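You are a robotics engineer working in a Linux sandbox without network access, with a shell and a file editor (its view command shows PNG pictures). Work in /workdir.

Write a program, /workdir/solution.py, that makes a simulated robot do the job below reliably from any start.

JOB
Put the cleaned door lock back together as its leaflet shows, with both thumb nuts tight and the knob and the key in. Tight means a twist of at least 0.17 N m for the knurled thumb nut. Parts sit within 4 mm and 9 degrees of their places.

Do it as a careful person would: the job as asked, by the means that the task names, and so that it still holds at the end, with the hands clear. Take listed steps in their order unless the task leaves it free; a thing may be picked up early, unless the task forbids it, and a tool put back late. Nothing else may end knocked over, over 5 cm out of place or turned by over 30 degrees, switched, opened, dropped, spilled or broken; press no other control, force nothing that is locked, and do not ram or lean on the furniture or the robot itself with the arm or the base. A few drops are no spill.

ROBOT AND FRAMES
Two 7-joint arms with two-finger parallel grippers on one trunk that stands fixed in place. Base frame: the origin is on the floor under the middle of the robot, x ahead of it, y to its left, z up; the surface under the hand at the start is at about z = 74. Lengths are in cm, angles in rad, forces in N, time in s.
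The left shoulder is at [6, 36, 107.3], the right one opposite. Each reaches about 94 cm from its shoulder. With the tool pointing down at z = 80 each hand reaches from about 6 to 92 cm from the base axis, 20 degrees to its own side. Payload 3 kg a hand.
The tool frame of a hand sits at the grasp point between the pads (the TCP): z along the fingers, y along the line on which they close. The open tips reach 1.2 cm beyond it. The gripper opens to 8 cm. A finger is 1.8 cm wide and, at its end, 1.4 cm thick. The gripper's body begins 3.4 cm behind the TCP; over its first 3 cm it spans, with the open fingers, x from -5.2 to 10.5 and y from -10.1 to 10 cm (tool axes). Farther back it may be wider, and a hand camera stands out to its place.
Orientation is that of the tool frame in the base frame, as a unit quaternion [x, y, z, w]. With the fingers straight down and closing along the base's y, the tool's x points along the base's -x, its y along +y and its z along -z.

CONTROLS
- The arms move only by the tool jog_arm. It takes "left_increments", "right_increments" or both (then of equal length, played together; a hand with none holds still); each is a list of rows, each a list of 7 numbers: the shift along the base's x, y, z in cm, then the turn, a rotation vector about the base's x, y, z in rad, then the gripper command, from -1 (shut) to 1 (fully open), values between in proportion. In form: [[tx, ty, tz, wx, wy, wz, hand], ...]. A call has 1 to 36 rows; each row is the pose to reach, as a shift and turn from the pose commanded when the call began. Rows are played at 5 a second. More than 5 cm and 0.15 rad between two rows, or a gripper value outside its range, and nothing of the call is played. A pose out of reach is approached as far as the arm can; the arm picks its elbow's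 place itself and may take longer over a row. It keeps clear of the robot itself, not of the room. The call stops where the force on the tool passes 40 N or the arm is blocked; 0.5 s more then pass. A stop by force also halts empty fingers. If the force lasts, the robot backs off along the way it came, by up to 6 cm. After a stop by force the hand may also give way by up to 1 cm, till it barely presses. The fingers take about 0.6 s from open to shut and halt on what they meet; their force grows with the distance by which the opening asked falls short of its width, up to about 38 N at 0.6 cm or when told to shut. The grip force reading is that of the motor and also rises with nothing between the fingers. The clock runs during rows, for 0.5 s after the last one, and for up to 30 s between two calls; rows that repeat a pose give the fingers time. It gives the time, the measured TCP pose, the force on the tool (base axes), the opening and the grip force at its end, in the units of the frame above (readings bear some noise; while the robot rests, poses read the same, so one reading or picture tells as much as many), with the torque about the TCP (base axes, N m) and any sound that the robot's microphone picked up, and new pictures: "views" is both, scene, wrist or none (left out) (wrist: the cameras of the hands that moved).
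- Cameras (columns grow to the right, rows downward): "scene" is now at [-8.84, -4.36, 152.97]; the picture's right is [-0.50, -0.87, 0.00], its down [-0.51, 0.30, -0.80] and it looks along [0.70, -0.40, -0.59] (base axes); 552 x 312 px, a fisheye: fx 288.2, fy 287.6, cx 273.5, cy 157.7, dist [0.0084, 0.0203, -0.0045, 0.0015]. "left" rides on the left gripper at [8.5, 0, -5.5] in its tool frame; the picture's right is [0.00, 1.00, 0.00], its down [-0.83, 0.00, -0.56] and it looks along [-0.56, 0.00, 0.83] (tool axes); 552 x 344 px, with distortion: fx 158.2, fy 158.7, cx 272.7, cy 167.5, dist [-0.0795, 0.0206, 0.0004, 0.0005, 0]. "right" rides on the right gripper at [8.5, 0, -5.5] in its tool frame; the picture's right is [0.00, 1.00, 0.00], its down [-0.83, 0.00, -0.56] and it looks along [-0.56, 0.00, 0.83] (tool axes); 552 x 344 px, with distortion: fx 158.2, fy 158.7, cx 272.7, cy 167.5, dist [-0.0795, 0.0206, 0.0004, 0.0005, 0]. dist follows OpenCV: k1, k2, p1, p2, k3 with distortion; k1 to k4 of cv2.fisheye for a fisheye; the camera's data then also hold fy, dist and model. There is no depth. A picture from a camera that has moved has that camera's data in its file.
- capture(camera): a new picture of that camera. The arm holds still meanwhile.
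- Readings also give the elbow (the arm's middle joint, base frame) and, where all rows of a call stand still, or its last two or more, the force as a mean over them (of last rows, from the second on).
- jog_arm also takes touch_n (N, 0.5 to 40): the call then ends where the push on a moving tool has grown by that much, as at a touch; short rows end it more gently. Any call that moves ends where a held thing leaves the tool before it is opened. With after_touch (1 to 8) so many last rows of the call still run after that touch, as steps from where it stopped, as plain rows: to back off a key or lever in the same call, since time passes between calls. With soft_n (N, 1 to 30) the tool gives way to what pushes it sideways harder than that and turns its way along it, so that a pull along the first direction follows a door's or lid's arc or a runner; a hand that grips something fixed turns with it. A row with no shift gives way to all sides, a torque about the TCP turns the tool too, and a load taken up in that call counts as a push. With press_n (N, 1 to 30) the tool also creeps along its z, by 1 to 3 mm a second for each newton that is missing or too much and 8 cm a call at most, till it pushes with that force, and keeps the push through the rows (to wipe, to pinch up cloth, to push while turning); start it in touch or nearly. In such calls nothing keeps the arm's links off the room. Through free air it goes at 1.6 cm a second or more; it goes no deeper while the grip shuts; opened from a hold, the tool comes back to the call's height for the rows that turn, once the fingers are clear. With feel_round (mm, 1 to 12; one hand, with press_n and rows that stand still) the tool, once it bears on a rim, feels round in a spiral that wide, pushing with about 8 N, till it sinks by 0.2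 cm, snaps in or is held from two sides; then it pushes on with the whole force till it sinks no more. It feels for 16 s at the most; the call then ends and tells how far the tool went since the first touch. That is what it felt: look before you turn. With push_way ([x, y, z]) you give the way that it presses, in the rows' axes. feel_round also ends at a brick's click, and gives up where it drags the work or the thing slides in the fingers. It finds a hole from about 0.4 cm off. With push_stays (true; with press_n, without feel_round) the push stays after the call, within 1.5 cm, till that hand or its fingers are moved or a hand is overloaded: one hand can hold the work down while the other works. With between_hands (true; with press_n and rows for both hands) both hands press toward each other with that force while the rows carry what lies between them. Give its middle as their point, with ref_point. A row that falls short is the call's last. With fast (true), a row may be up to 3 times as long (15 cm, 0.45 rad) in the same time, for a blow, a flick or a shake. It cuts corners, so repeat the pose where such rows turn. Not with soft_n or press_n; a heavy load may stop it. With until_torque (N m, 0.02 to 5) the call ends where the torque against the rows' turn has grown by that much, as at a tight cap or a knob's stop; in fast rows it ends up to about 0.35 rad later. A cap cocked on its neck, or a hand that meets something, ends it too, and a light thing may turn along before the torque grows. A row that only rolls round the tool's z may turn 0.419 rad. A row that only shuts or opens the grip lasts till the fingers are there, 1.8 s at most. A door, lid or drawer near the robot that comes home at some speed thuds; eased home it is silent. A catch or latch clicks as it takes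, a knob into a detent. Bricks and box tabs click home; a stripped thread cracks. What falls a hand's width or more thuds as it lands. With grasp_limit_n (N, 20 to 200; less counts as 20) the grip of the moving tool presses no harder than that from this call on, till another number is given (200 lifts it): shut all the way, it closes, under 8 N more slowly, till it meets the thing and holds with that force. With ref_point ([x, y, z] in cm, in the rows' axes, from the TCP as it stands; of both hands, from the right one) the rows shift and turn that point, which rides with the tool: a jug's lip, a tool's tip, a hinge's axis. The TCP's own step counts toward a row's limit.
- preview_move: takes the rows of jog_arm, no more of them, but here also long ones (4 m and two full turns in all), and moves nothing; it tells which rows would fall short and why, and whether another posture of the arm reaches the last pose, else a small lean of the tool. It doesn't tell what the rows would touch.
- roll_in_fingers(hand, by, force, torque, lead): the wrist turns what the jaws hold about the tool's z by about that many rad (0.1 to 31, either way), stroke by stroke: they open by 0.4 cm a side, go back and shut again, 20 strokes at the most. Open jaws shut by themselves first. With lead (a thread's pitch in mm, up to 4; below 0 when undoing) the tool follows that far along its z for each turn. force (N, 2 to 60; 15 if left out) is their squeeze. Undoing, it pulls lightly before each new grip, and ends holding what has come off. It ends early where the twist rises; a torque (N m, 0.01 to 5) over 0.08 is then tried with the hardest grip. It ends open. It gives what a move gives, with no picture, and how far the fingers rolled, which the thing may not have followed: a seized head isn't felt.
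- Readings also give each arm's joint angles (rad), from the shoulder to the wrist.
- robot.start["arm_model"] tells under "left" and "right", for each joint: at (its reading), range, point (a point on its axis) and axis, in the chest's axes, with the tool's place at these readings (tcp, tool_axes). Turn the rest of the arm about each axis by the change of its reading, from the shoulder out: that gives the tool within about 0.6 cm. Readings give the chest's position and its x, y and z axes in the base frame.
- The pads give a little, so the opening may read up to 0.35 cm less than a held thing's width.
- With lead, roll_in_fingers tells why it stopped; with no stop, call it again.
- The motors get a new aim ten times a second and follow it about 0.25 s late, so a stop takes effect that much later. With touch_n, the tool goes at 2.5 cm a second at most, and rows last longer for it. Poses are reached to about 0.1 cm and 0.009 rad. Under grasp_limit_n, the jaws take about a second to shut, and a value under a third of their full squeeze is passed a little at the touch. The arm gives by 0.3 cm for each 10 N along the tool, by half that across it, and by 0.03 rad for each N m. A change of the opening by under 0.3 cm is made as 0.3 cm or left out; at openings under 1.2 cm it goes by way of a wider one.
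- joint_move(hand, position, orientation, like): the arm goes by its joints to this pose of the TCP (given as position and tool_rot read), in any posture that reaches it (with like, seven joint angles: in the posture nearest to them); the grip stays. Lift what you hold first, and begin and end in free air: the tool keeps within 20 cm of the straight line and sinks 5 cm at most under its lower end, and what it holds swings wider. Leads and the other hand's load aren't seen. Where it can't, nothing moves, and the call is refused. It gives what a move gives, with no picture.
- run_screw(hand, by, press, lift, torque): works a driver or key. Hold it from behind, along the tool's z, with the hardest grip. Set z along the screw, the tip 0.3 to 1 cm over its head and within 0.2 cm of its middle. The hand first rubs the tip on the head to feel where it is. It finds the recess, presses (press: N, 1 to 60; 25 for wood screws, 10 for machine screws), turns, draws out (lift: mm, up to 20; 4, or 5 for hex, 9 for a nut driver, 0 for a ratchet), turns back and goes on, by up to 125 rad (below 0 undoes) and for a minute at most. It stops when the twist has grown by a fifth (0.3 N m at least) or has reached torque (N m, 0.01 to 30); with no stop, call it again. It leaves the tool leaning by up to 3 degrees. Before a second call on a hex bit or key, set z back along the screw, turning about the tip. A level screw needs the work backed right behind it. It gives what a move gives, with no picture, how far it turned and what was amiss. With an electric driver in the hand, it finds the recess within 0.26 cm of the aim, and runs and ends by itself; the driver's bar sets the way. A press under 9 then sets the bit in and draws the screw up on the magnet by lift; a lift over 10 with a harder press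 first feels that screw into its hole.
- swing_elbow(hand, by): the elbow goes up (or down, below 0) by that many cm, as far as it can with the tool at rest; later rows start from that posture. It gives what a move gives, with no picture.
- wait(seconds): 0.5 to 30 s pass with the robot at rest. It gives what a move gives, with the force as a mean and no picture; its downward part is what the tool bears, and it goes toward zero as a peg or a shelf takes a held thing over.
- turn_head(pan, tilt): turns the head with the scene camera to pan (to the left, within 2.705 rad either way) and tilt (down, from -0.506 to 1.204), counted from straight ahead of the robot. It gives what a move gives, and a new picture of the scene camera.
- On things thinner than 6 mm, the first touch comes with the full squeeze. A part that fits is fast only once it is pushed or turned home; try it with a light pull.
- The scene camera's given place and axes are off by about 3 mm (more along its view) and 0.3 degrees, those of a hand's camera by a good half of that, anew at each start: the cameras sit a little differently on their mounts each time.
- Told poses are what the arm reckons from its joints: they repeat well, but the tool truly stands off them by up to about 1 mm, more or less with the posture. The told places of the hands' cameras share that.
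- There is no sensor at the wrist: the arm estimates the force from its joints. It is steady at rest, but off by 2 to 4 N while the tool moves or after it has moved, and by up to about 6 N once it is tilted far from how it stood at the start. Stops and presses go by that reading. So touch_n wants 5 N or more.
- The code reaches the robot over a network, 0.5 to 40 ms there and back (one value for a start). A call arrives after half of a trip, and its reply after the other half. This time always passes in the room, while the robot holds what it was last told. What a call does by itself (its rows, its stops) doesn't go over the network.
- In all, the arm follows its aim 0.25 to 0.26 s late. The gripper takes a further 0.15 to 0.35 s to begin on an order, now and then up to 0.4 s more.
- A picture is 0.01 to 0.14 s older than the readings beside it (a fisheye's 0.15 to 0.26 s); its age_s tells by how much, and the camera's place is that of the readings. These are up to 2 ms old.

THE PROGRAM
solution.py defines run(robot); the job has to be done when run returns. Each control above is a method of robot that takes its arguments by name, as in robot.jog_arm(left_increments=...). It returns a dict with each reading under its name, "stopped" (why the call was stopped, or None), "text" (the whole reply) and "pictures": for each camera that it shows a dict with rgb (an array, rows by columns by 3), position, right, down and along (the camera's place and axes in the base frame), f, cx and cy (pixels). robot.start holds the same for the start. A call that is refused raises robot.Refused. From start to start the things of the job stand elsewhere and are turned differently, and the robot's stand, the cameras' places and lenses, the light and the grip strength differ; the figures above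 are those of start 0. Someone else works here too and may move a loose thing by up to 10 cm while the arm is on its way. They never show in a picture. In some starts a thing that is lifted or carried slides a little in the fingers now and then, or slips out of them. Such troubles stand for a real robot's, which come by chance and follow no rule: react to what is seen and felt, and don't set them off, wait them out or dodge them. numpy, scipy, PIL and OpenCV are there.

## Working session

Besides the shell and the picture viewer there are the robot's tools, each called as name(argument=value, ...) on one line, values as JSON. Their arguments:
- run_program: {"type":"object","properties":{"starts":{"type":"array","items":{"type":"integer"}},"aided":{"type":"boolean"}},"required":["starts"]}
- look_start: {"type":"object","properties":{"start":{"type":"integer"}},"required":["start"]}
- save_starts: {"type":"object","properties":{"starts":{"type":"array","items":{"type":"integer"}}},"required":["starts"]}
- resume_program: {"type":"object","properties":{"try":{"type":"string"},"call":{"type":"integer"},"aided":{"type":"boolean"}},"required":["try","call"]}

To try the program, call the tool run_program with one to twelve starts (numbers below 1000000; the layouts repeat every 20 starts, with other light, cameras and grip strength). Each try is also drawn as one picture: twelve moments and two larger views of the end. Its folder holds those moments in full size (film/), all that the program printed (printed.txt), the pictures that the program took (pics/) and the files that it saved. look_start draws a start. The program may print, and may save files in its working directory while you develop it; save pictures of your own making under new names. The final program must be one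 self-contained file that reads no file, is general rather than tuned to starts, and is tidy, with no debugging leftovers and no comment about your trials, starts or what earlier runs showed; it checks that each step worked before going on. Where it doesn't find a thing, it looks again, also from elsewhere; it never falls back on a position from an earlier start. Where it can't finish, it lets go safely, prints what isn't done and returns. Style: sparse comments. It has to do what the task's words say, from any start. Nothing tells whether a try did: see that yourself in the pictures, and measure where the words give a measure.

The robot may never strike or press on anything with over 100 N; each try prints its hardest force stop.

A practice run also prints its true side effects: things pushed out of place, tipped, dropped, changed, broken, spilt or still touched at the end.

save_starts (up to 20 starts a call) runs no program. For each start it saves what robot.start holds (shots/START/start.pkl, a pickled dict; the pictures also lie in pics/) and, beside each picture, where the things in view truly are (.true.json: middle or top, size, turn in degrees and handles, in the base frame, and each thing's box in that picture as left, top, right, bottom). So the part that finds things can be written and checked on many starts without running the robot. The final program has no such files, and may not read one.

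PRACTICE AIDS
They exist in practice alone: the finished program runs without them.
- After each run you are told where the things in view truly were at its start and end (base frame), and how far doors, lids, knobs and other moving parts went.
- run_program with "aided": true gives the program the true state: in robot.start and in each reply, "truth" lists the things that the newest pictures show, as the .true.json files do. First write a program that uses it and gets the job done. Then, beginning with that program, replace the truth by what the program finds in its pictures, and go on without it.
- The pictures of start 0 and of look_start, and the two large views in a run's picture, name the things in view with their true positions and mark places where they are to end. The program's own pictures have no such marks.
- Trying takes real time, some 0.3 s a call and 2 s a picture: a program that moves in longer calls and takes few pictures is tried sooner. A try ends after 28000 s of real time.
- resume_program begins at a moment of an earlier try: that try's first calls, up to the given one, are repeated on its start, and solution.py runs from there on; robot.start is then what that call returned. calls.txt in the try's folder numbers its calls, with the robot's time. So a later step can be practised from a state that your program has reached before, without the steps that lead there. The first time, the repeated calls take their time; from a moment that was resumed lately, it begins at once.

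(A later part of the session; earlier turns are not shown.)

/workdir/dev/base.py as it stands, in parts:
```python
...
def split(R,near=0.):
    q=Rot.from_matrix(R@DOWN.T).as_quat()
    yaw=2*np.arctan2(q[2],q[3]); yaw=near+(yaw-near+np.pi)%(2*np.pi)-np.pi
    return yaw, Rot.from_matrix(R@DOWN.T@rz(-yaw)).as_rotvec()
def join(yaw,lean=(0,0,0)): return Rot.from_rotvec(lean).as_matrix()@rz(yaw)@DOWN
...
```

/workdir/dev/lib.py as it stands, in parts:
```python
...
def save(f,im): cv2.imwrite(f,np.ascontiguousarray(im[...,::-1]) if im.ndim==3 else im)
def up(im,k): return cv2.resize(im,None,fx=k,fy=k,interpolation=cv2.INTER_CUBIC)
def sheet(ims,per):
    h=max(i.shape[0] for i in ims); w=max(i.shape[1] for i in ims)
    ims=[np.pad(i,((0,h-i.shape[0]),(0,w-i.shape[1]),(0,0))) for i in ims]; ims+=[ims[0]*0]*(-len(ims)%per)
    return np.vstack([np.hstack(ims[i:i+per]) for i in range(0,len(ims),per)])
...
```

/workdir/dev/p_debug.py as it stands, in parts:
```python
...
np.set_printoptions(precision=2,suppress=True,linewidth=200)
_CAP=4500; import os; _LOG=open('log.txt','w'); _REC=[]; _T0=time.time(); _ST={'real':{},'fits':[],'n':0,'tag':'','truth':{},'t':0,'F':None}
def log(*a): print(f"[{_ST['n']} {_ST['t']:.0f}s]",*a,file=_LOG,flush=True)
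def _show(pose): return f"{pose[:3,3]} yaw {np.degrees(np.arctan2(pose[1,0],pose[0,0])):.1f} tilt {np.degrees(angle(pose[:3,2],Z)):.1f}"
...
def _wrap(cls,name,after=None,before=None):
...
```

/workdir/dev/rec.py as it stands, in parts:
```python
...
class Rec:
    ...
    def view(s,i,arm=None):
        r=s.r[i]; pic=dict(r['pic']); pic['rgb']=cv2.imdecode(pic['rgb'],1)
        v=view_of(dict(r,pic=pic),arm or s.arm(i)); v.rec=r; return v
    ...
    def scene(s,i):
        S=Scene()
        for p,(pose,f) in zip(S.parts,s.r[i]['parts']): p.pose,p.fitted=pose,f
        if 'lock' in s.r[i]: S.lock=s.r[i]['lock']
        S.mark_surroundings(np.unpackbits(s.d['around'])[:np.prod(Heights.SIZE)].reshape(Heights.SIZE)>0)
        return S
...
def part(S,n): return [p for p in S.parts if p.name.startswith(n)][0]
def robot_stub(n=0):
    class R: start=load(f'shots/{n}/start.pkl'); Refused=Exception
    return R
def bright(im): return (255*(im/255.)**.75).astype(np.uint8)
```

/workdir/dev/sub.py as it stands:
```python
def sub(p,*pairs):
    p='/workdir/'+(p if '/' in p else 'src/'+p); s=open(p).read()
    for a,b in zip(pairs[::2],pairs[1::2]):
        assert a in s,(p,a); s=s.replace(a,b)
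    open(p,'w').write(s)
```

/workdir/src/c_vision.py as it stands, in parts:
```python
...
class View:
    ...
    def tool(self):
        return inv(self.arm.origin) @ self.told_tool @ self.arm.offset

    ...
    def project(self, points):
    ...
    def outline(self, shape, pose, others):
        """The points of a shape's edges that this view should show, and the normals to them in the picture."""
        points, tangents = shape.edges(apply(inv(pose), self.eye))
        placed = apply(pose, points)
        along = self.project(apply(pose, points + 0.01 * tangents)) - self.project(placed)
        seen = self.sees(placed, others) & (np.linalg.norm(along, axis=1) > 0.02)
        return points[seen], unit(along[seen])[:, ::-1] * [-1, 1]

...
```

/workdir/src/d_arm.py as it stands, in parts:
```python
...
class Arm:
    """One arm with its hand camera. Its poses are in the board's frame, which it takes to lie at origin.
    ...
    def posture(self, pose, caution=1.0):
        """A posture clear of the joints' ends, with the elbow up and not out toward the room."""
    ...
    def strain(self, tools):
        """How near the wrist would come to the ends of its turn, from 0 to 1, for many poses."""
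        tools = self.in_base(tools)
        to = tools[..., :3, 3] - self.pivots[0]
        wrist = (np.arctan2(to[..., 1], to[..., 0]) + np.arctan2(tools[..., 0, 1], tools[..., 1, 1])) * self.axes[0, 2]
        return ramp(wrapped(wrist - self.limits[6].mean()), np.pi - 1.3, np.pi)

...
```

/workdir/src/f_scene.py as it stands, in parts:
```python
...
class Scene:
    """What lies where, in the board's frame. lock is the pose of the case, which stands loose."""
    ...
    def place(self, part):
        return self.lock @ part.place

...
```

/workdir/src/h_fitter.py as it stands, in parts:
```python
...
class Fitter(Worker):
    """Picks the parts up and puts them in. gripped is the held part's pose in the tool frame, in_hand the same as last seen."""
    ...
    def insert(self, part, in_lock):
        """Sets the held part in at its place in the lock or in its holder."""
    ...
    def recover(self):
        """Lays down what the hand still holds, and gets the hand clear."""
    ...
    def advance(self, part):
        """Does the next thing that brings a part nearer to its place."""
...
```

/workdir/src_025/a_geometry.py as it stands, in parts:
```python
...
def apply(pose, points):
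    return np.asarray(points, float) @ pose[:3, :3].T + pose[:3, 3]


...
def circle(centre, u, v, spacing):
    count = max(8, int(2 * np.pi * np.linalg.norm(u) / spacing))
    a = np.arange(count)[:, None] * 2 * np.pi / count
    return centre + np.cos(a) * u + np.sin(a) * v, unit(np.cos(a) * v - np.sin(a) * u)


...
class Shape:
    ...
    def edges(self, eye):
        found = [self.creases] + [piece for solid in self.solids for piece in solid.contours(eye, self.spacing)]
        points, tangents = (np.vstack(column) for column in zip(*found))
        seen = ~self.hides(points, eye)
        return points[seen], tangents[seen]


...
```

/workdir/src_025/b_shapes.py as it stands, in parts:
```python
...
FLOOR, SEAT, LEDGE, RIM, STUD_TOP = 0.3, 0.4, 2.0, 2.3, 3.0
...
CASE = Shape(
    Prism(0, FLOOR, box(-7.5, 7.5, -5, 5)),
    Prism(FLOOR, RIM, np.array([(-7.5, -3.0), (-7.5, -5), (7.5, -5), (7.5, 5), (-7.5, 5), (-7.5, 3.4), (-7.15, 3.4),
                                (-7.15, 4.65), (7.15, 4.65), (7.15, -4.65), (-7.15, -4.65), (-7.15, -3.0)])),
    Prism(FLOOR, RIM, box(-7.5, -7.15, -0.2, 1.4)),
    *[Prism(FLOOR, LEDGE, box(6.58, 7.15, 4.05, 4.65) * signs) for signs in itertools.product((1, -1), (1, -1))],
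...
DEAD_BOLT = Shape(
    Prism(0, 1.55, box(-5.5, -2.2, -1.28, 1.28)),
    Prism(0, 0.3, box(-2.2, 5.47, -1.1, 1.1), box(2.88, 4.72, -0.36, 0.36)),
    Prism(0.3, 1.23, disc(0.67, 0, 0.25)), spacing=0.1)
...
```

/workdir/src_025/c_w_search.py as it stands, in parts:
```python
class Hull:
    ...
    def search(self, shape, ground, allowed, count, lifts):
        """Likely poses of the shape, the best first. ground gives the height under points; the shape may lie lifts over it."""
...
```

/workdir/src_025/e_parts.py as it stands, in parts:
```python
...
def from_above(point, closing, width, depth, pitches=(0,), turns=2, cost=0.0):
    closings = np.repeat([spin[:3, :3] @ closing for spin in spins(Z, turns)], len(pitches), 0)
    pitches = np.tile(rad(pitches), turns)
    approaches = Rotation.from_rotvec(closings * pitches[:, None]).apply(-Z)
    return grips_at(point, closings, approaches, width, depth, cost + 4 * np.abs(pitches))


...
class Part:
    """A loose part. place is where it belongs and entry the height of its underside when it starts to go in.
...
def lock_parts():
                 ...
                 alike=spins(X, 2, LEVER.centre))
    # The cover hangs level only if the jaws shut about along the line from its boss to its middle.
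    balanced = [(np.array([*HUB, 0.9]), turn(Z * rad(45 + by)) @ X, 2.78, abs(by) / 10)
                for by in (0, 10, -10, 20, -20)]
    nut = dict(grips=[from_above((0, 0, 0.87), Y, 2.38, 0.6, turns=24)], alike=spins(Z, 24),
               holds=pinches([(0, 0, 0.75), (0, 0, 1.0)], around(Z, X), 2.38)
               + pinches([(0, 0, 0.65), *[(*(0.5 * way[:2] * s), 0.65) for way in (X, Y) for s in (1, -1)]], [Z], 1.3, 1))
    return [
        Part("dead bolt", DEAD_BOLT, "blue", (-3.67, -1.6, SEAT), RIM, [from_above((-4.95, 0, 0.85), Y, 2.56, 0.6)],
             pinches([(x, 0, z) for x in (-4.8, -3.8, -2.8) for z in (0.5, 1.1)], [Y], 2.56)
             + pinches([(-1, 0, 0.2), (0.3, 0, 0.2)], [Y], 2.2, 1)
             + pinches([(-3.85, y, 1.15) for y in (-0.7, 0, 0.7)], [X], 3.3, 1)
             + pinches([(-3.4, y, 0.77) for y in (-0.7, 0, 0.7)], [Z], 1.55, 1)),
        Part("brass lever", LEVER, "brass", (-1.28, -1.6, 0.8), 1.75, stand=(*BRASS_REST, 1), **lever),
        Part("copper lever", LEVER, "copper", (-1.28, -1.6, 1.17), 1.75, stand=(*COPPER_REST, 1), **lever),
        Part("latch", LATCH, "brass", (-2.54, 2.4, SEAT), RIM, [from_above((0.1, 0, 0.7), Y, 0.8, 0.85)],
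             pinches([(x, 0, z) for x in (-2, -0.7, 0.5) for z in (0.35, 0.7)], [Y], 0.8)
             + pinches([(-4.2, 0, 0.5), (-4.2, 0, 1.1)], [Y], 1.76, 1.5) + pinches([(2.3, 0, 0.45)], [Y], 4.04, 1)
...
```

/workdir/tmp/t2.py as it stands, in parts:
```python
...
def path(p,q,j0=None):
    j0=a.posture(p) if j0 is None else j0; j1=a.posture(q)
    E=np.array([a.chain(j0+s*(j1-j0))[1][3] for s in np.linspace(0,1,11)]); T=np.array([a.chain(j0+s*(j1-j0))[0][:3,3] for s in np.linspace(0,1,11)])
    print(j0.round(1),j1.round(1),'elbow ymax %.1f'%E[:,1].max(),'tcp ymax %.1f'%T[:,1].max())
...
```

```bash
cd /workdir && cat src/b_shapes.py | cut -c1-200; sed -n '/^def calibrate/,$p' src/c_vision.py
```

```text
# The lock's frame lies under the middle of the case, with the bolts' heads toward -x and the latch at +y.
# The board's frame is the same while the case stands where it was found.
FLOOR, SEAT, LEDGE, RIM, STUD_TOP = 0.3, 0.4, 2.0, 2.3, 3.0
STUDS = ((-5.0, 0.7), (5.4, -2.4))
PIN, HUB, KEYHOLE = (0.7, -1.6), (2.2, 2.4), (-1.4, -3.8)
TABLE, HOME = -0.9, np.eye(4)
KNOB_HOLDER, KEY_HOLDER = (14.8, 3.2), (22.6, 3.2)
BRASS_REST, COPPER_REST, COVER_REST = (15, -6), (15, -12), (-18, 6.5)

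CASE = Shape(
    Prism(0, FLOOR, box(-7.5, 7.5, -5, 5)),
    Prism(FLOOR, RIM, np.array([(-7.5, -3.0), (-7.5, -5), (7.5, -5), (7.5, 5), (-7.5, 5), (-7.5, 3.4), (-7.15, 3.4),
                                (-7.15, 4.65), (7.15, 4.65), (7.15, -4.65), (-7.15, -4.65), (-7.15, -3.0)])),
    Prism(FLOOR, RIM, box(-7.5, -7.15, -0.2, 1.4)),
    *[Prism(FLOOR, LEDGE, box(6.58, 7.15, 4.05, 4.65) * signs) for signs in itertools.product((1, -1), (1, -1))],
    *[Prism(FLOOR, LEDGE, disc(*stud, 0.47)) for stud in STUDS],
    *[Prism(LEDGE, STUD_TOP - 0.1, disc(*stud, 0.29)) for stud in STUDS],
    Prism(FLOOR, 1.75, disc(*PIN, 0.27)),
    Prism(FLOOR, 0.43, disc(*HUB, 1.1), disc(*HUB, 0.9)),
    Prism(FLOOR, 0.4, disc(*KEYHOLE, 0.6), disc(*KEYHOLE, 0.42)),
    *[Prism(FLOOR, 0.7, box(-4.6, -4.1, 2.4 + 0.48 * s, 2.4 + 0.82 * s)) for s in (1, -1)],
    *[Prism(FLOOR, 0.55, box(4.9, 6.6, 2.4 + 0.63 * s, 2.4 + 0.92 * s)) for s in (1, -1)],
    spacing=0.12, cell=0.05)
DEAD_BOLT = Shape(
    Prism(0, 1.55, box(-5.5, -2.2, -1.28, 1.28)),
    Prism(0, 0.3, box(-2.2, 5.47, -1.1, 1.1), box(2.88, 4.72, -0.36, 0.36)),
    Prism(0.3, 1.23, disc(0.67, 0, 0.25)), spacing=0.1)
LEVER = Shape(Prism(
    0, 0.35, mirrored((-2.9, 1.0), (-2.82, 1.19), (-2.62, 1.28), (0.45, 1.28), (2.28, 0.83), (2.62, 0.62), (2.86, 0.2)),
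    disc(1.98, 0, 0.33), mirrored((-2.1, 0.57), (-1.32, 0.57), (-1.32, 0.28), (-0.82, 0.28), (-0.82, 0.57), (-0.05, 0.57))))
LATCH = Shape(
    Prism(0, 1.55, np.array([(-6.4, -0.88), (-6.4, -0.35), (-5.33, 0.88), (-3.67, 0.88), (-3.67, -0.88)])),
    Prism(0, 1.07, box(-3.67, 1.77, -0.4, 0.4)),
    Prism(0, 0.82, box(1.77, 6.38, -2.02, 2.02), box(2.2, 5.83, -1.59, 1.59)), spacing=0.1)
FOLLOWER = Shape(
    Prism(0, 1.58, disc(0, 0, 0.82), box(-0.4, 0.4, -0.4, 0.4)),
    *[Prism(0.38, 0.92, box(-0.25, 0.25, 0.7 * s, 1.35 * s)) for s in (1, -1)], spacing=0.06)
SPRING = Shape(Prism(-1.5, 1.5, disc(0, 0.6, 0.58), axis=0), spacing=0.06)
COVER = Shape(
    Prism(0, 0.28, box(-7.04, 7.04, -4.53, 4.53), *[disc(*stud, 0.33) for stud in STUDS], disc(*HUB, 0.57),
          disc(*KEYHOLE, 0.38), box(-2.68, -1.7, KEYHOLE[1] - 0.22, KEYHOLE[1] + 0.22)),
    Prism(0.28, 1.4, disc(*HUB, 1.39), disc(*HUB, 0.57)), spacing=0.12, cell=0.05)
NUT = Shape(Prism(0, 0.43, disc(0, 0, 0.72), disc(0, 0, 0.28)), Prism(0.43, 1.3, disc(0, 0, 1.19), disc(0, 0, 0.28)),
            spacing=0.06)
KEY = Shape(
    Prism(0, 4.6, disc(0, 0, 0.28)),
    Prism(-0.22, 0.22, disc(0, 5.6, 1.2), disc(0, 5.6, 0.72), axis=1),
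    Prism(-0.12, 0.12, box(-1.2, -0.2, 0.3, 1.2), axis=1), spacing=0.06)
KNOB = Shape(
    Prism(0, 2.55, box(-0.35, 0.35, -0.35, 0.35)), Prism(2.55, 2.95, disc(0, 0, 1.03)),
    Prism(2.95, 3.8, disc(0, 0, 0.8)), Ball((0, 0, 5.0), (2.17, 2.17, 1.47)), spacing=0.06, painted=(2.5, np.inf))
KNOB_STEM = Shape(*KNOB.solids[:2], spacing=0.05)
HOLDERS = Shape(
    Prism(0, 3.0, box(-2.2, 2.2, -2.2, 2.2) + KNOB_HOLDER, disc(*KNOB_HOLDER, 0.6)),
    Prism(0, 2.0, box(-2.35, 2.35, -1.6, 1.6) + KEY_HOLDER),
    *[Prism(0, 0.95, box(x - 0.4, x + 0.4, -3.5, 3.5) + COVER_REST) for x in (-4, 4)],
    *[Prism(0, 0.95, box(x - 0.38, x + 0.38, -0.9, 0.9) + rest) for x in (-1.35, 1.3) for rest in (BRASS_REST, COPPER_REST)],
    spacing=0.12, cell=0.08)
BOARD = Shape(Prism(TABLE, 0, box(-26.5, 26.5, -19.5, 13.5)), spacing=0.16, cell=0.15)
def calibrate(arm, views, lock, others):
    """From views of the case: how a hand's camera sits, how soft its pictures are, and where the arm takes the lock to be."""
    results = []
    for shift in np.vstack([np.zeros(3), 0.35 * np.eye(3), -0.35 * np.eye(3)]):
        arm.mount = frame(shift)
        results.append((*fit(CASE, lock, views, LEVEL, others=others, reaches=(6, 4, 3, 2), calibrate=arm), arm.mount))
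    seen, _, arm.mount = max(results, key=SCORE)
    seen, support = fit(CASE, seen, views, LEVEL, others=others, reaches=(2, 1.5, 1.5), calibrate=arm)
    stripes = np.array([(0.88, y, z) for y in (-5.47, -4.97, 4.97, 5.47) for z in np.linspace(-0.4, 0.8, 8)])
    for _ in range(3):
        errors = []
        for view in views:
            offsets, strength = view.nearest_edges(view.project(apply(view.tool, stripes)), np.tile(X[:2], (32, 1)), 2.5)
            errors.append(np.where(strength > 0.3, offsets, np.nan).reshape(4, -1))
        aside = np.nanmean(np.nanmedian(np.hstack(errors), 1)) * np.linalg.norm(CAMERA) / views[0].focal[0]
        arm.offset = arm.offset @ frame(Y * aside)
    arm.origin, arm.sharpening = arm.origin @ seen @ inv(lock), float(2 * ramp(-support, -0.6, -0.45))
    return support


def case_guesses(view, span, count, cell=0.25):
    """Poses at which a view from above shows something like the case: a dark rim with light around it."""
    line = np.arange(-span, span, cell)
    grid = np.stack(np.meshgrid(line, line, [RIM / 2], indexing="ij"), -1)[:, :, 0]
    dark = sample(view.showing("black")[..., 0], view.project(grid))
    near = np.stack(np.meshgrid(*[np.arange(-11, 11.1, cell)] * 2, indexing="ij"), -1)
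    guesses = []
    for yaw in np.arange(0, np.pi, rad(6)):
        out = (np.abs(near @ turn(Z * yaw)[:2, :2]) - CASE.high[:2]).max(2)
        rim, around = (out < 0) & (out > -0.8), (out > 0.8) & (out < 2)
        response = cv2.filter2D(dark, -1, rim / rim.sum() - around / around.sum())
        for at in np.argwhere((response > 0.3) & (response == ndimage.maximum_filter(response, 25))):
            guesses.append((response[tuple(at)], grid[tuple(at)] * [1, 1, 0], yaw))
    guesses = sorted(guesses, key=lambda guess: -guess[0])[:count]
    return [frame(spot, turn(Z * (yaw + flip))) for _, spot, yaw in guesses for flip in (0, np.pi)]
```

```bash
cd /workdir && for f in runs/02[45]_*/log.txt; do echo "$(echo $f | cut -c6-16) $(awk '/insert dead bolt/{exit} /step touch/{printf "%s ", $5}' $f) | $(grep -m1 'insert dead' $f | sed 's/.*short//') | $(grep -m1 'grip dead' $f | sed 's/.*dead bolt//') | $(awk '/insert dead bolt/{exit} /check_hold/{m=$0} END{print m}' $f | sed 's/.*check_hold//')"; done; diff <(sed -n '/def insert/,/def feel_in/p' src_024/h_fitter.py) <(sed -n '/def insert/,/def feel_in/p' src_025/h_fitter.py); cat dev/crop.py dev/rec.py
```

```text
024_start63  |  -0.04 camera yaw 180  |  v19 0.68 w 2.57/2.56 F 27.7 hold [.01 0 0]  |  v22 0.63/0.64 [-.02 -.02 0](0 0 0) 
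024_start64  |  0.02 camera yaw 180  |  v19 0.72 w 3.36/3.3 F 34.0 hold [.05 0 .13]  |  v27 0.57/0.67 [.01 -.01 -.02](0 0 0) 
024_start65  |  0.00 camera yaw 180  |  v19 0.78 w 2.58/2.56 F 41.6 hold [-.01 0 -.01]  |  v22 0.55/0.60 [.06 -.01 -.01](0 0 0) 
024_start66  |  0.01 camera yaw 180  |  v19 0.83 w 2.57/2.56 F 37.4 hold [-.02 0 .04]  |  v22 0.70/0.72 [.02 .01 -.01](0 0 0) 
024_start67  |  0.02 camera yaw 180  |  v19 0.59 w 3.36/3.3 F 35.1 hold [0 0 .04]  |  v27 0.61/0.60 [0 0 0](0 0 0) 
024_start73  |  0.06 camera yaw 180  |  v19 0.79 w 2.57/2.56 F 36.4 hold [.03 0 -.01]  |  v22 0.47/0.54 [.01 -.02 .01](0 0 0) 
024_start74  |  0.04 camera yaw 180  |  v26 0.77 w 2.57/2.56 F 26.8 hold [-.01 0 -.04]  |  v29 0.44/0.62 [0 -.01 .26](0 3 0) SLID 
024_start76  |  -0.00 camera yaw 180  |  v19 0.76 w 2.57/2.56 F 23.8 hold [.03 0 -.02]  |  v22 0.60/0.70 [-.04 0 -.01](0 0 0) 
024_start79  |  0.02 camera yaw 359  |  v19 0.69 w 2.58/2.56 F 30.6 hold [-.04 0 -.02]  |  v22 0.54/0.55 [.02 -.10 0](0 0 -1) 
025_start80  |  0.00 camera yaw 359  |  v19 0.68 w 2.59/2.56 F 26.9 hold [.01 0 -.03]  |  v22 0.45/0.49 [.02 -.05 -.03](0 0 0) 
025_start81 2.17 2.12  |  0.02 camera yaw 0  |  v19 0.57 w 3.35/3.3 F 36.1 hold [.09 0 .09]  |  v29 0.09/0.44 [.08 .02 .01](0 0 0) 
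025_start82  |  -0.00 camera yaw 360  |  v26 0.64 w 2.59/2.56 F 24.8 hold [.01 0 -.04]  |  v29 0.38/0.47 [-.05 -.01 -.04](0 0 0) 
025_start88  |  0.02 camera yaw 360  |  v19 0.57 w 2.58/2.56 F 34.1 hold [-.07 0 -.01]  |  v22 0.50/0.52 [.06 -.05 -.03](0 0 0) 
025_start89 2.13  |  0.03 camera yaw 360  |  v19 0.73 w 2.59/2.56 F 27.9 hold [.05 0 -.04]  |  v23 0.50/0.52 [.05 0 -.01](0 0 0) 
025_start90 2.13  |  0.05 camera yaw 360  |  v19 0.70 w 2.58/2.56 F 26.9 hold [-.05 0 -.04]  |  v23 0.48/0.52 [-.01 -.02 -.04](0 0 0) 
025_start91 2.12 2.12 2.12 2.13 2.09 2.10 2.10 2.15  |  0.05 camera yaw 359  |  v19 0.66 w 2.57/2.56 F 42.5 hold [0 0 .01]  |  v41 0.47/0.49 [-.01 -.03 -.04](0 0 0) 
025_start92 2.10 2.11 2.11 2.11  |  -0.10 camera yaw 0  |  v19 0.64 w 2.58/2.56 F 31.5 hold [-.02 0 .06]  |  v26 0.42/0.46 [0 -.03 -.03](0 0 0) 
025_start95  |  0.05 camera yaw 180  |  v19 0.78 w 2.58/2.56 F 38.0 hold [.08 0 0]  |  v22 0.57/0.64 [.02 -.03 .02](0 0 0) 
from rec import *
# usage: crop.py run k half_w half_h per idx[@x,y,z]... ; default centre = tool point
R=Rec(sys.argv[1]); k=float(sys.argv[2]); w,h,per=map(int,sys.argv[3:6]); ims=[]
for a in sys.argv[6:]:
    i,*at=a.split('@'); v=R.view(int(i)); p=np.array(eval(at[0]),float) if at else apply(v.tool,[0,0,1.2])
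    m=np.clip(v.project(p),[w,h],[551-w,343-h]); im=bright(up(cv2.getRectSubPix(v.rgb,(2*w,2*h),tuple(map(float,m))),k)).copy(); cv2.putText(im,i,(3,14),0,.5,(255,0,0),1); ims.append(im)
save('tmp/a.png',sheet(ims,per))
import sys,time; sys.path.insert(0,'dev')
from lib import *
class Rec:
    def __init__(s,name):
        s.dir=sorted(glob.glob(f'runs/*{name}*'))[-1]; s.d=load(s.dir+'/rec.pkl'); s.r=s.d['views']
    def arm(s,i):
        a=FakeArm(s.r[i]['side']); a.origin,a.mount=s.r[i]['origin'],s.r[i]['mount']; a.offset=s.r[i].get('offset',np.eye(4)); a.sharpening=s.r[i].get('sharpening',0.); return a
    def recal(s):
        ii=[i for i in s.find('calibrate') if s.r[i]['side']=='right'][:6]; a=s.arm(ii[-1]+1); a.offset=np.eye(4); a.sharpening=0.; a.support=calibrate(a,[s.view(i,a) for i in ii],HOME,[]); return a
    def true(s,i,a,name):
        return [(apply(inv(a.origin),t['centre']),t.get('yaw',0)+90) for t in s.r[i]['truth'] if name in t['name'] and 'size' in t]
    def view(s,i,arm=None):
        r=s.r[i]; pic=dict(r['pic']); pic['rgb']=cv2.imdecode(pic['rgb'],1)
        v=view_of(dict(r,pic=pic),arm or s.arm(i)); v.rec=r; return v
    def views(s,ii,at=None):
        a=s.arm(ii[-1] if at is None else at); return [s.view(i,a) for i in ii]
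    def scene(s,i):
        S=Scene()
        for p,(pose,f) in zip(S.parts,s.r[i]['parts']): p.pose,p.fitted=pose,f
        if 'lock' in s.r[i]: S.lock=s.r[i]['lock']
        S.mark_surroundings(np.unpackbits(s.d['around'])[:np.prod(Heights.SIZE)].reshape(Heights.SIZE)>0)
        return S
    def find(s,tag): return [i for i,r in enumerate(s.r) if tag in r['tag']]
def part(S,n): return [p for p in S.parts if p.name.startswith(n)][0]
def robot_stub(n=0):
    class R: start=load(f'shots/{n}/start.pkl'); Refused=Exception
    return R
def bright(im): return (255*(im/255.)**.75).astype(np.uint8)
```

```bash
cd /workdir && cat > dev/t_db.py <<'E'
from rec import *
R=Rec(sys.argv[1]); ims=[]
for i in map(int,sys.argv[2:]):
    v=R.view(i); S=R.scene(i); r=R.r[i]
    k=4; c=v.project(apply(v.tool,[0,0,1.2])); w,h=75,70; m=np.array([c[0],c[1]+25])
    im=bright(up(cv2.getRectSubPix(v.rgb,(2*w,2*h),tuple(map(float,m))),k)).copy()
    ims.append(im.copy())
    for shape,pose,col in ((CASE,S.lock,(0,255,0)),(DEAD_BOLT,v.tool@r['in_hand'],(255,0,0))):
        P=apply(pose,shape.edges[0] if isinstance(shape.edges,tuple) else shape.edges) if hasattr(shape,'edges') else None
        for p in v.project(P): 
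            q=((p-m+[w-.5,h-.5]+.5)*k).astype(int); cv2.circle(im,tuple(map(int,q)),1,col,-1)
    ims.append(im)
save('tmp/a.png',sheet(ims,2))
E
sed -n '/^class Shape/,/^def /p' src/a_geometry.py | head -70; sed -n '1,/^def calibrate/p' src/c_vision.py
```

```text
class Shape:
    """A union of solids, which tells its visible edges and what it hides. It has its colour between the heights painted."""

    def __init__(self, *solids, spacing=0.08, cell=0.04, painted=(-np.inf, np.inf)):
        self.solids, self.spacing, self.cell, self.painted = solids, spacing, cell, painted
        bounds = np.vstack([solid.bounds() for solid in solids])
        self.low, self.high = bounds.min(0), bounds.max(0)
        self.corners = np.array(list(itertools.product(*zip(self.low, self.high))))
        self.centre, self.radius = (self.low + self.high) / 2, np.linalg.norm(self.high - self.low) / 2
        self.origin = self.low - 2.5 * cell

    def holds(self, x, y, z):
        return np.any(np.broadcast_arrays(*[solid.holds(x, y, z) for solid in self.solids]), axis=0)

    def paints(self, points):
        return np.digitize(points[:, 2], self.painted) == 1

    @cached_property
    def filled(self):
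        return self.holds(*np.ix_(*[np.arange(a, b + 3 * self.cell, self.cell) for a, b in zip(self.origin, self.high)]))

    @cached_property
    def core(self):
        return ndimage.binary_erosion(self.filled)

    @cached_property
    def shell(self):
        return self.origin + self.cell * np.argwhere(self.filled & ~self.core)

    @cached_property
    def skin(self):
        points = np.random.default_rng(0).permutation(self.shell)
        return points[np.sort(np.unique(np.floor(points / (2.5 * self.spacing)), axis=0, return_index=True)[1])]

    @cached_property
    def probes(self):
        """A few points of the skin, from the centre; their normals; and whether there is room in front of them."""
        points, around = self.skin[:160], np.array(list(itertools.product((-2, 0, 2), repeat=3)))
        cells = np.rint((points - self.origin) / self.cell).astype(int)
        normals = unit(-1.0 * self.filled[tuple((cells[:, None] + around).transpose(2, 0, 1))] @ around)
        return points - self.centre, normals, self.tree.query(points + 0.55 * normals)[0] > 0.45

    @cached_property
    def tree(self):
        return cKDTree(self.skin)

    @cached_property
    def creases(self):
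        found = [piece for solid in self.solids for piece in solid.creases(self.spacing)]
        points, tangents = (np.vstack(column) for column in zip(*found))
        u = unit(np.cross(tangents, np.where(np.abs(tangents[:, 2:]) > 0.9, X, Z)))
        around = [self.holds(*(points + 0.02 * (np.cos(a) * u + np.sin(a) * np.cross(tangents, u))).T)
                  for a in (np.arange(12) + 0.5) * np.pi / 6]
        keep = ~np.isin(np.sum(around, 0), (0, 6, 12))
        return points[keep], tangents[keep]

    def hides(self, points, eye):
        rays = unit(eye - points) + 1e-9
        a, b = (self.low - points) / rays, (self.high - points) / rays
        enter, leave = np.maximum(np.minimum(a, b).max(1), self.cell), np.maximum(a, b).min(1)
        leave = np.minimum(leave, np.linalg.norm(eye - points, axis=1))
        hidden, met = np.zeros(len(points), bool), np.flatnonzero(leave > enter)
        if len(met):
            count = int(np.clip((leave - enter)[met].max() / (2 * self.cell), 8, 70))
            along = enter[met, None] + (leave - enter)[met, None] * (np.arange(count) + 0.5) / count
            cells = np.rint((points[met, None] + along[..., None] * rays[met, None] - self.origin) / self.cell)
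            hidden[met] = self.core[tuple(cells.astype(int).transpose(2, 0, 1))].any(1)
        return hidden

    def edges(self, eye):


def ramp(value, low, high):
    return np.clip((value - low) / (high - low), 0, 1)


class View:
    """A picture from a hand's camera, with the state of that hand."""

    def __init__(self, picture, arm):
        self.arm, self.told_tool, self.hand = arm, arm.told, hand_boxes(arm.width)
        self.rgb, self.lens = picture["rgb"], picture["dist"]
        self.focal, self.middle = np.array([picture["f"], picture["fy"]]), np.array([picture["cx"], picture["cy"]])
        axes = Rotation.from_matrix(np.c_[picture["right"], picture["down"], picture["along"]]).as_matrix()
        self.told = frame(picture["position"], axes)

    @property
    def pose(self):
        return inv(self.arm.origin) @ self.told @ self.arm.mount

    @property
    def tool(self):
        return inv(self.arm.origin) @ self.told_tool @ self.arm.offset

    @property
    def eye(self):
        return self.pose[:3, 3]

    def project(self, points):
        local = apply(inv(self.pose), points)
        x, y = (np.clip(local[..., i] / np.maximum(local[..., 2], 1e-3), -3, 3) for i in (0, 1))
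        k1, k2, p1, p2, k3 = self.lens
        square = x * x + y * y
        scale = 1 + square * (k1 + square * (k2 + square * k3))
        return self.middle + self.focal * np.stack([x * scale + 2 * p1 * x * y + p2 * (square + 2 * x * x),
                                                    y * scale + 2 * p2 * x * y + p1 * (square + 2 * y * y)], -1)

    def frames(self, pixels):
        return np.all((pixels > 3) & (pixels < [self.rgb.shape[1] - 4, 0.8 * self.rgb.shape[0]]), -1)

    def behind_fingers(self, points):
        start = apply(inv(self.tool), points)[:, None]
        rays = apply(inv(self.tool), self.eye) - start + 1e-9
        a, b = (self.hand[:6, 0] - 0.05 - start) / rays, (self.hand[:6, 1] + 0.05 - start) / rays
        return np.any(np.maximum(np.minimum(a, b).max(2), 0) < np.maximum(a, b).min(2), 1)

    def sees(self, points, things):
        seen = self.frames(self.project(points)) & ~self.behind_fingers(points)
        for shape, pose in things:
            seen[seen] = ~shape.hides(apply(inv(pose), points[seen]), apply(inv(pose), self.eye))
        return seen

    @cached_property
    def features(self):
        image = np.sqrt(cv2.GaussianBlur(self.rgb.astype(np.float32), (0, 0), 0.5) / 255 + 0.02)
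        red, green, blue = (image + self.arm.sharpening * (image - cv2.GaussianBlur(image, (0, 0), 1))).T
        return np.ascontiguousarray(np.array([(red + green + blue) / 3, 1.5 * (red - green), 1.5 * (green - blue)]).T)

    @cached_property
    def unblocked(self):
        mask = np.ones(self.rgb.shape[:2], np.float32)
        for low, high in self.hand[:6]:
            corners = self.project(apply(self.tool, list(itertools.product(*zip(low - 0.15, high + 0.15)))))
            cv2.fillConvexPoly(mask, cv2.convexHull(np.int32(corners)), 0)
        mask[int(0.8 * len(mask)):] = mask[:2] = mask[:, :2] = mask[:, -2:] = 0
        return mask

    @cached_property
    def colours(self):
        """How much each pixel looks like each material, judged against the wood."""
        red, green, blue = np.log(cv2.GaussianBlur(self.rgb.astype(np.float32), (0, 0), 0.7) + 8).transpose(2, 0, 1)
        tones, wood = np.dstack([red - green, green - blue, green]), np.array([0.15, 0.3, 4.9])
        for width in (0.14, 0.08):
            alike = np.all(np.abs(tones - wood) < [0.7 * width, width, 1.2], 2) & (self.unblocked > 0)
            wood = np.median(tones[alike], 0) if alike.sum() > 500 else wood
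        warm, yellow, light = (tones - np.float32(wood)).transpose(2, 0, 1)
        grey, blued = ramp(0.54 * warm - 0.84 * yellow, 0.05, 0.12), ramp(-yellow, 0.36, 0.46)
        brass = np.minimum(ramp(yellow, 0.12, 0.28), ramp(yellow - 2 * warm, -0.05, 0.15))
        copper, grey = ramp(warm - 0.4 * yellow, 0.14, 0.24), grey * (1 - blued)
        return dict(brass=brass, copper=copper, blue=blued,
                    steel=grey * ramp(light, -1.0, -0.6), black=grey * ramp(-light, 0.2, 0.6),
                    table=ramp(yellow / 3 - warm, 0.09, 0.13) * ramp(warm, -0.38, -0.32) * ramp(-yellow, 0, 0.05),
                    wood=ramp(yellow, -0.13, -0.08) * ramp(warm, -0.1, -0.06) * (1 - brass) * (1 - copper))

    def showing(self, material, shape=None):
        """For each pixel, the material it shows and how much it counts. Things far wider than a given shape hardly do."""
        shown, counted = self.colours[material] * self.unblocked, self.unblocked
        if shape is not None:
            reach = (np.median(shape.high - shape.low) / 2 + 0.7) * self.focal[0] / max(self.eye[2] - shape.high[2], 5)
            covered = (self.colours["wood"] + self.colours["table"]) * self.unblocked < 0.5
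            inner = cv2.distanceTransform(np.uint8(covered), cv2.DIST_L2, 3) > reach
            small = cv2.distanceTransform(np.uint8(~inner), cv2.DIST_L2, 3) > 1.25 * reach + 2
            shown, counted = shown * small, counted * np.float32(np.where(small | ~covered, 1, 0.3))
        return np.dstack([shown, counted])

    def outline(self, shape, pose, others):
        """The points of a shape's edges that this view should show, and the normals to them in the picture."""
        points, tangents = shape.edges(apply(inv(pose), self.eye))
        placed = apply(pose, points)
        along = self.project(apply(pose, points + 0.01 * tangents)) - self.project(placed)
        seen = self.sees(placed, others) & (np.linalg.norm(along, axis=1) > 0.02)
        return points[seen], unit(along[seen])[:, ::-1] * [-1, 1]

    def nearest_edges(self, pixels, normals, reach):
        """How far along each normal the picture has an edge, and how strong it is, from 0 to 1."""
        steps = np.arange(-reach - 1, reach + 1.01, 0.5)
        spots = pixels[:, None] + steps[:, None] * normals[:, None]
        profile = sum(sample(self.features, spots + side * normals[:, None, ::-1] * [-1, 1], cv2.INTER_CUBIC)
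                      for side in (-1, 0, 1)) / 3
        slope = np.linalg.norm(profile[:, 2:] - profile[:, :-2], axis=2)
        before, at, after, steps = slope[:, :-2], slope[:, 1:-1], slope[:, 2:], steps[2:-2]
        merit = ((at >= before) & (at >= after)) * np.minimum(at, 0.08) ** 0.7 * np.exp(-1.4 * (steps / reach) ** 2)
        best = np.arange(len(pixels)), merit.argmax(1)
        offset = steps[best[1]] + 0.25 * (before - after)[best] / np.minimum((before - 2 * at + after)[best], -1e-6)
        found = merit[best] > 0
        return offset * found, np.clip((at[best] - 0.008) / 0.04, 0, 1) * found


def sample(image, pixels, interpolation=cv2.INTER_LINEAR):
    flat = pixels.reshape(-1, 2).astype(np.float32)
    rows = np.resize(flat, (len(flat) // 1000 + 1, 1000, 2))
    values = cv2.remap(image, rows, None, interpolation, borderMode=cv2.BORDER_REPLICATE)
    return values.reshape(-1, *image.shape[2:])[:len(flat)].reshape(pixels.shape[:-1] + image.shape[2:])


FREE = np.array([3, 3, 3, 1, 1, 1.0])
UPRIGHT = np.array([3, 3, 3, 1e-5, 1e-5, 1])
LEVEL = np.array([3, 3, 1e-5, 1e-5, 1e-5, 1])
MOUNT_PLAY = np.array([0.2, 0.2, 0.2, 0.004, 0.004, 0.004])


def fit(shape, pose, views, play=FREE, axes=np.eye(3), others=(), reaches=(4, 3, 2, 1.5, 1.5), about=None, calibrate=None):
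    """Moves a shape till its edges lie on those in the views; returns its pose and the share of edges that do.

    play is the doubt in the pose, as shifts along and turns about axes through the shape's point about.
    calibrate is an arm whose camera is fitted too.
    """
    basis = np.kron(np.eye(2), axes)
    doubt = np.r_[play, MOUNT_PLAY] if calibrate else play
    gone, support = np.zeros(len(doubt)), 0.0
    for reach in reaches:
        matches = []
        for view in views:
            points, normals = view.outline(shape, pose, others)
            if len(points):
                pixels = view.project(apply(pose, points))
                offsets, strength = view.nearest_edges(pixels, normals, reach)
                matches.append((view, points, normals, pixels + offsets[:, None] * normals, strength))
        if not matches:
            return pose, 0.0
        for _ in range(3):
            centre, rows, errors = apply(pose, shape.centre if about is None else about), [], []
            for view, points, normals, targets, _ in matches:
                placed = apply(pose, points)
                pixels = view.project(placed)
                slope = np.sum((view.project(placed + 0.01 * np.eye(3)[:, None]) - pixels) * normals, 2).T / 0.01
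                row = np.c_[slope, np.cross(placed - centre, slope)] @ basis
                if calibrate:
                    own = np.c_[slope, np.cross(placed - view.eye, slope)] @ np.kron(np.eye(2), view.pose[:3, :3])
                    row = np.c_[row, -own]
                rows.append(row * doubt)
                errors.append(np.sum((targets - pixels) * normals, 1))
            rows, errors = np.vstack(rows), np.concatenate(errors)
            strength = np.concatenate([match[4] for match in matches])
            weighted = rows.T * strength ** 2 / (1 + (4 * errors / reach) ** 2)
            step = np.linalg.solve(weighted @ rows + np.eye(len(doubt)), weighted @ errors - gone)
            gone += step
            pose = twisted(pose, basis @ (step * doubt)[:6], centre)
            if calibrate:
                calibrate.mount = calibrate.mount @ twisted(np.eye(4), (step * doubt)[6:], np.zeros(3))
        support = float(np.mean(strength * np.exp(-(errors / 0.7) ** 2)))
    return pose, support


def calibrate(arm, views, lock, others):
```

```bash
cd /workdir && cat > dev/t_db.py <<'E'
from rec import *
# usage: run idx... : held part and case overlay
R=Rec(sys.argv[1]); ims=[]
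for i in map(int,sys.argv[2:]):
    v=R.view(i); S=R.scene(i); r=R.r[i]; P=part(S,r['held']); ih=R.r[i+1]['in_hand']
    k=4; c=v.project(apply(v.tool,[0,0,1.2])); w,h=70,75; m=np.array([c[0],c[1]+35])
    im=bright(up(cv2.getRectSubPix(v.rgb,(2*w,2*h),tuple(map(float,m))),k)).copy()
    ims.append(im.copy()); T=[(CASE,R.r[i+1]['lock']),(P.shape,v.tool@ih)]
    for j,col in ((0,(0,255,0)),(1,(255,0,0))):
        pts,_=v.outline(*T[j],[T[1-j]])
        for p in v.project(apply(T[j][1],pts)):
            q=((p-m+[w-.5,h-.5]+.5)*k).astype(int); cv2.circle(im,tuple(map(int,q)),0,col,-1)
    ims.append(im)
save('tmp/a.png',sheet(ims,2))
E
python dev/t_db.py 025_start91 24
```

```text
(no output)
```

View /workdir/tmp/a.png

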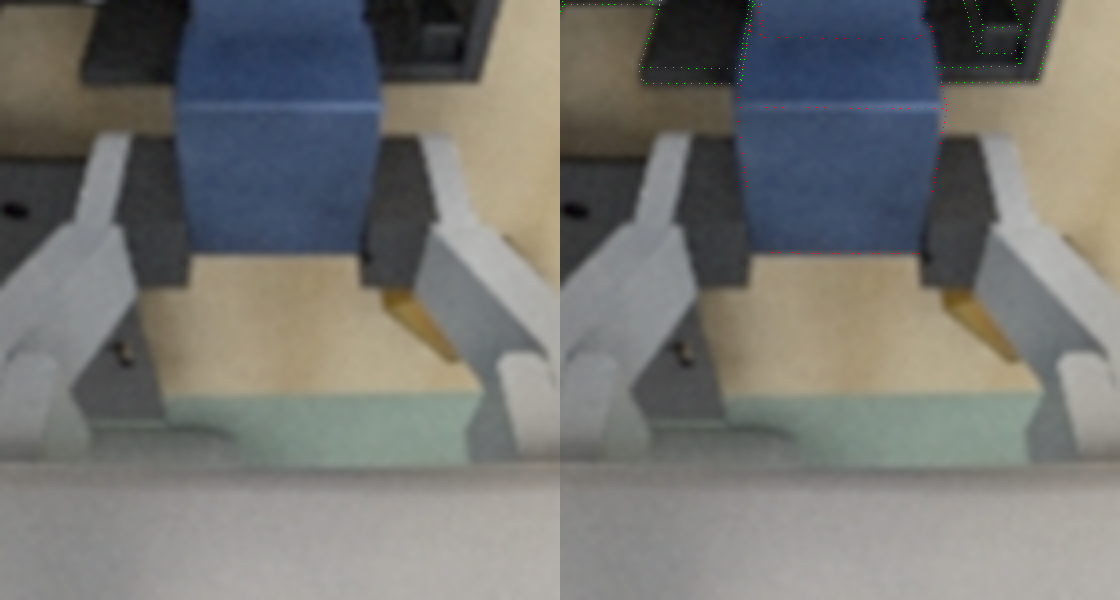

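```bash
cd /workdir && cat > dev/t_tab.py <<'E'
import re,glob,sys,collections
T=collections.defaultdict(list)
for f in sorted(g for r in sys.argv[1:] for g in glob.glob(f'runs/{r}_*/log.txt')):
    n=0
    for l in open(f):
        if 'next_move' in l: n=0; cur=l
        m=re.search(r'step touch (-?[\d.]+)',l)
        if m and float(m[1])>.45: n+=1
        m=re.search(r'insert (.*) short (\S+) camera yaw (\d+)',l)
        if m: T[m[1]].append((int(round(int(m[3])/15)*15)%360,n))
        m=re.search(r"insert TROUBLE the (.*) doesn't go in",l)
        if m: T[m[1]].append((-1,n))
for k,v in T.items():
    d=collections.defaultdict(list)
    for a,n in v: d[a].append(n)
    print(k,' | '.join(f"{a}: {''.join(map(str,ns))}" for a,ns in sorted(d.items())))
E
python dev/t_tab.py 024 025
cat > /tmp/s.py <<'E'
import sys; sys.path.insert(0,'dev')
from rec import *
R=Rec('025_start91'); a=Arm(robot_stub(11),'right'); a.origin=R.r[20]['origin']; S=Scene()
for n in ('dead','latch','brass','spring'):
    p=part(S,n)
    for g in p.grips[:4]:
        t=p.place@g.tool; print(n,np.degrees(np.arctan2(t[1,0],t[0,0])).round(),a.strain(t).round(2),a.posture(t))
E
python /tmp/s.py
```

```text
dead bolt -1: 7 | 0: 002001114 | 180: 000000000
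brass lever 0: 0000000 | 90: 00 | 180: 000000 | 270: 000
copper lever 0: 00000000 | 90: 0 | 180: 0000000 | 270: 00
latch 0: 0320001000 | 180: 00001010
follower 60: 0 | 75: 000 | 90: 0 | 240: 00 | 255: 000 | 270: 000000 | 300: 00
knob 0: 0 | 15: 2 | 30: 11 | 45: 1 | 150: 4 | 165: 1002 | 180: 000000 | 195: 11 | 210: 22 | 225: 0 | 240: 00 | 255: 0 | 315: 11 | 330: 0
spring -1: 1111111111 | 0: 000000000 | 180: 00000000
cover 135: 0000000000 | 315: 0001000000
first nut 0: 0 | 15: 0 | 90: 00 | 180: 00000 | 210: 0 | 255: 000 | 285: 0 | 300: 0 | 330: 0
second nut 75: 0 | 90: 0 | 180: 000000 | 225: 0 | 240: 00 | 255: 00 | 270: 0 | 300: 0 | 330: 0
key -1: 6 | 0: 000000000 | 180: 0001010
dead 180.0 0.97 [ 1.41   0.701 -0.6    2.116  0.767  0.553  1.806]
dead -0.0 0.0 [ 0.758  0.568  0.     2.166  0.     0.407 -0.819]
latch 180.0 0.87 [ 1.285  0.682 -0.6    2.146  0.768  0.538  1.668]
latch -0.0 0.0 [ 0.625  0.551  0.     2.196  0.     0.394 -0.952]
brass 180.0 0.91 [ 1.359  0.625 -0.6    2.254  0.795  0.481  1.682]
brass -0.0 0.0 [ 0.671  0.498  0.     2.309  0.     0.335 -0.906]
brass 180.0 0.91 [ 1.358  0.62  -0.6    2.256  0.788  0.481  1.687]
brass -0.0 0.0 [ 0.671  0.494  0.     2.31   0.     0.338 -0.906]
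spring 180.0 0.78 [ 0.862  0.514 -0.3    2.321  0.43   0.356  1.758]
spring -0.0 0.0 [ 0.502  0.484  0.     2.338  0.     0.319 -1.075]
```

```bash
cd /workdir && cat dev/sub.py | head -12 && python - <<'E'
import sys; sys.path.insert(0,'dev')
from sub import sub
sub('e_parts.py','''        Part("dead bolt", DEAD_BOLT, "blue", (-3.67, -1.6, SEAT), RIM, [from_above((-4.95, 0, 0.85), Y, 2.56, 0.6)],
''','''        # The dead bolt's head is aimed best into its notch with the camera outside the case.
        Part("dead bolt", DEAD_BOLT, "blue", (-3.67, -1.6, SEAT), RIM,
             [from_above((-4.95, 0, 0.85), closing, 2.56, 0.6, turns=1, cost=cost) for closing, cost in ((Y, 0), (-Y, 2))],
''')
E
cat > dev/x_drop.py <<'E'
# harness: lets parts fall on their way, to practise the recovery; nuts are only set on
_PLAN={97:{'key':[.5],'first nut':[.9],'follower':[1.]},98:{'key':[.15],'knob':[1.],'brass lever':[1.]},83:{'key':[1.],'latch':[1.],'cover':[.5]},
 96:{'key':[.8],'knob':[.5],'copper lever':[.9]},102:{'key':[.3],'dead bolt':[.9],'spring':[1.]},108:{'key':[.65],'cover':[1.],'second nut':[1.]},
 100:{'key':[.9],'knob':[.2],'latch':[.7]},105:{'key':[.05],'spring':[.8],'dead bolt':[.5]},109:{'key':[1.],'knob':[.8],'follower':[.8],'cover':[.85]}}.get(int(os.getcwd().split('start')[-1]),{})
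_SKIP=set()
Scene.loose=property(lambda s:[p for p in s.parts if not p.fitted and p.name not in _SKIP])
_wrap(Worker,'travel',lambda *a,**k:None)
_follow=Arm.follow
def _f(s,poses,**o):
    F=_ST['F']
    if F and F.held is not None and _PLAN.get(F.held.name) and _ST['tag'].endswith('/travel') and np.linalg.norm((poses[-1]-poses[0])[:2,3])>2:
        f=_PLAN[F.held.name].pop(0); d=np.array([np.linalg.norm((p-poses[0])[:2,3]) for p in poses])
        _follow(s,poses[:1+np.argmax(d>=f*d[-1]-1e-6)],**o); log('DROP',F.held.name,f,_show(s.pose@F.in_hand))
        s.opening=min(8,s.width+1.5); _follow(s,[s.aim]*3); s.opening=0; _follow(s,[s.aim]*3)
        return 'DROPPED'
    return _follow(s,poses,**o)
Arm.follow=_f
def _tighten(s,nut): s.held=None; _SKIP.add(nut.name); return False
Fitter.tighten=_tighten
def _install(s,part):
    for _ in range(8):
        try: s.advance(part)
        except (Trouble,ValueError) as t: print(t); log('->',t); part.sure=False; s.recover()
        if part.fitted or part.name in _SKIP: return
    print('GIVE UP',part.name); log('GIVE UP',part.name); _SKIP.add(part.name)
Fitter.install=_install
E
sed -i 's/_CAP=4500/_CAP=3600/' dev/p_debug.py; python dev/build.py debug dev/x_drop.py
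```

```text
def sub(p,*pairs):
    p='/workdir/'+(p if '/' in p else 'src/'+p); s=open(p).read()
    for a,b in zip(pairs[::2],pairs[1::2]):
        assert a in s,(p,a); s=s.replace(a,b)
    open(p,'w').write(s)
2094 lines
```

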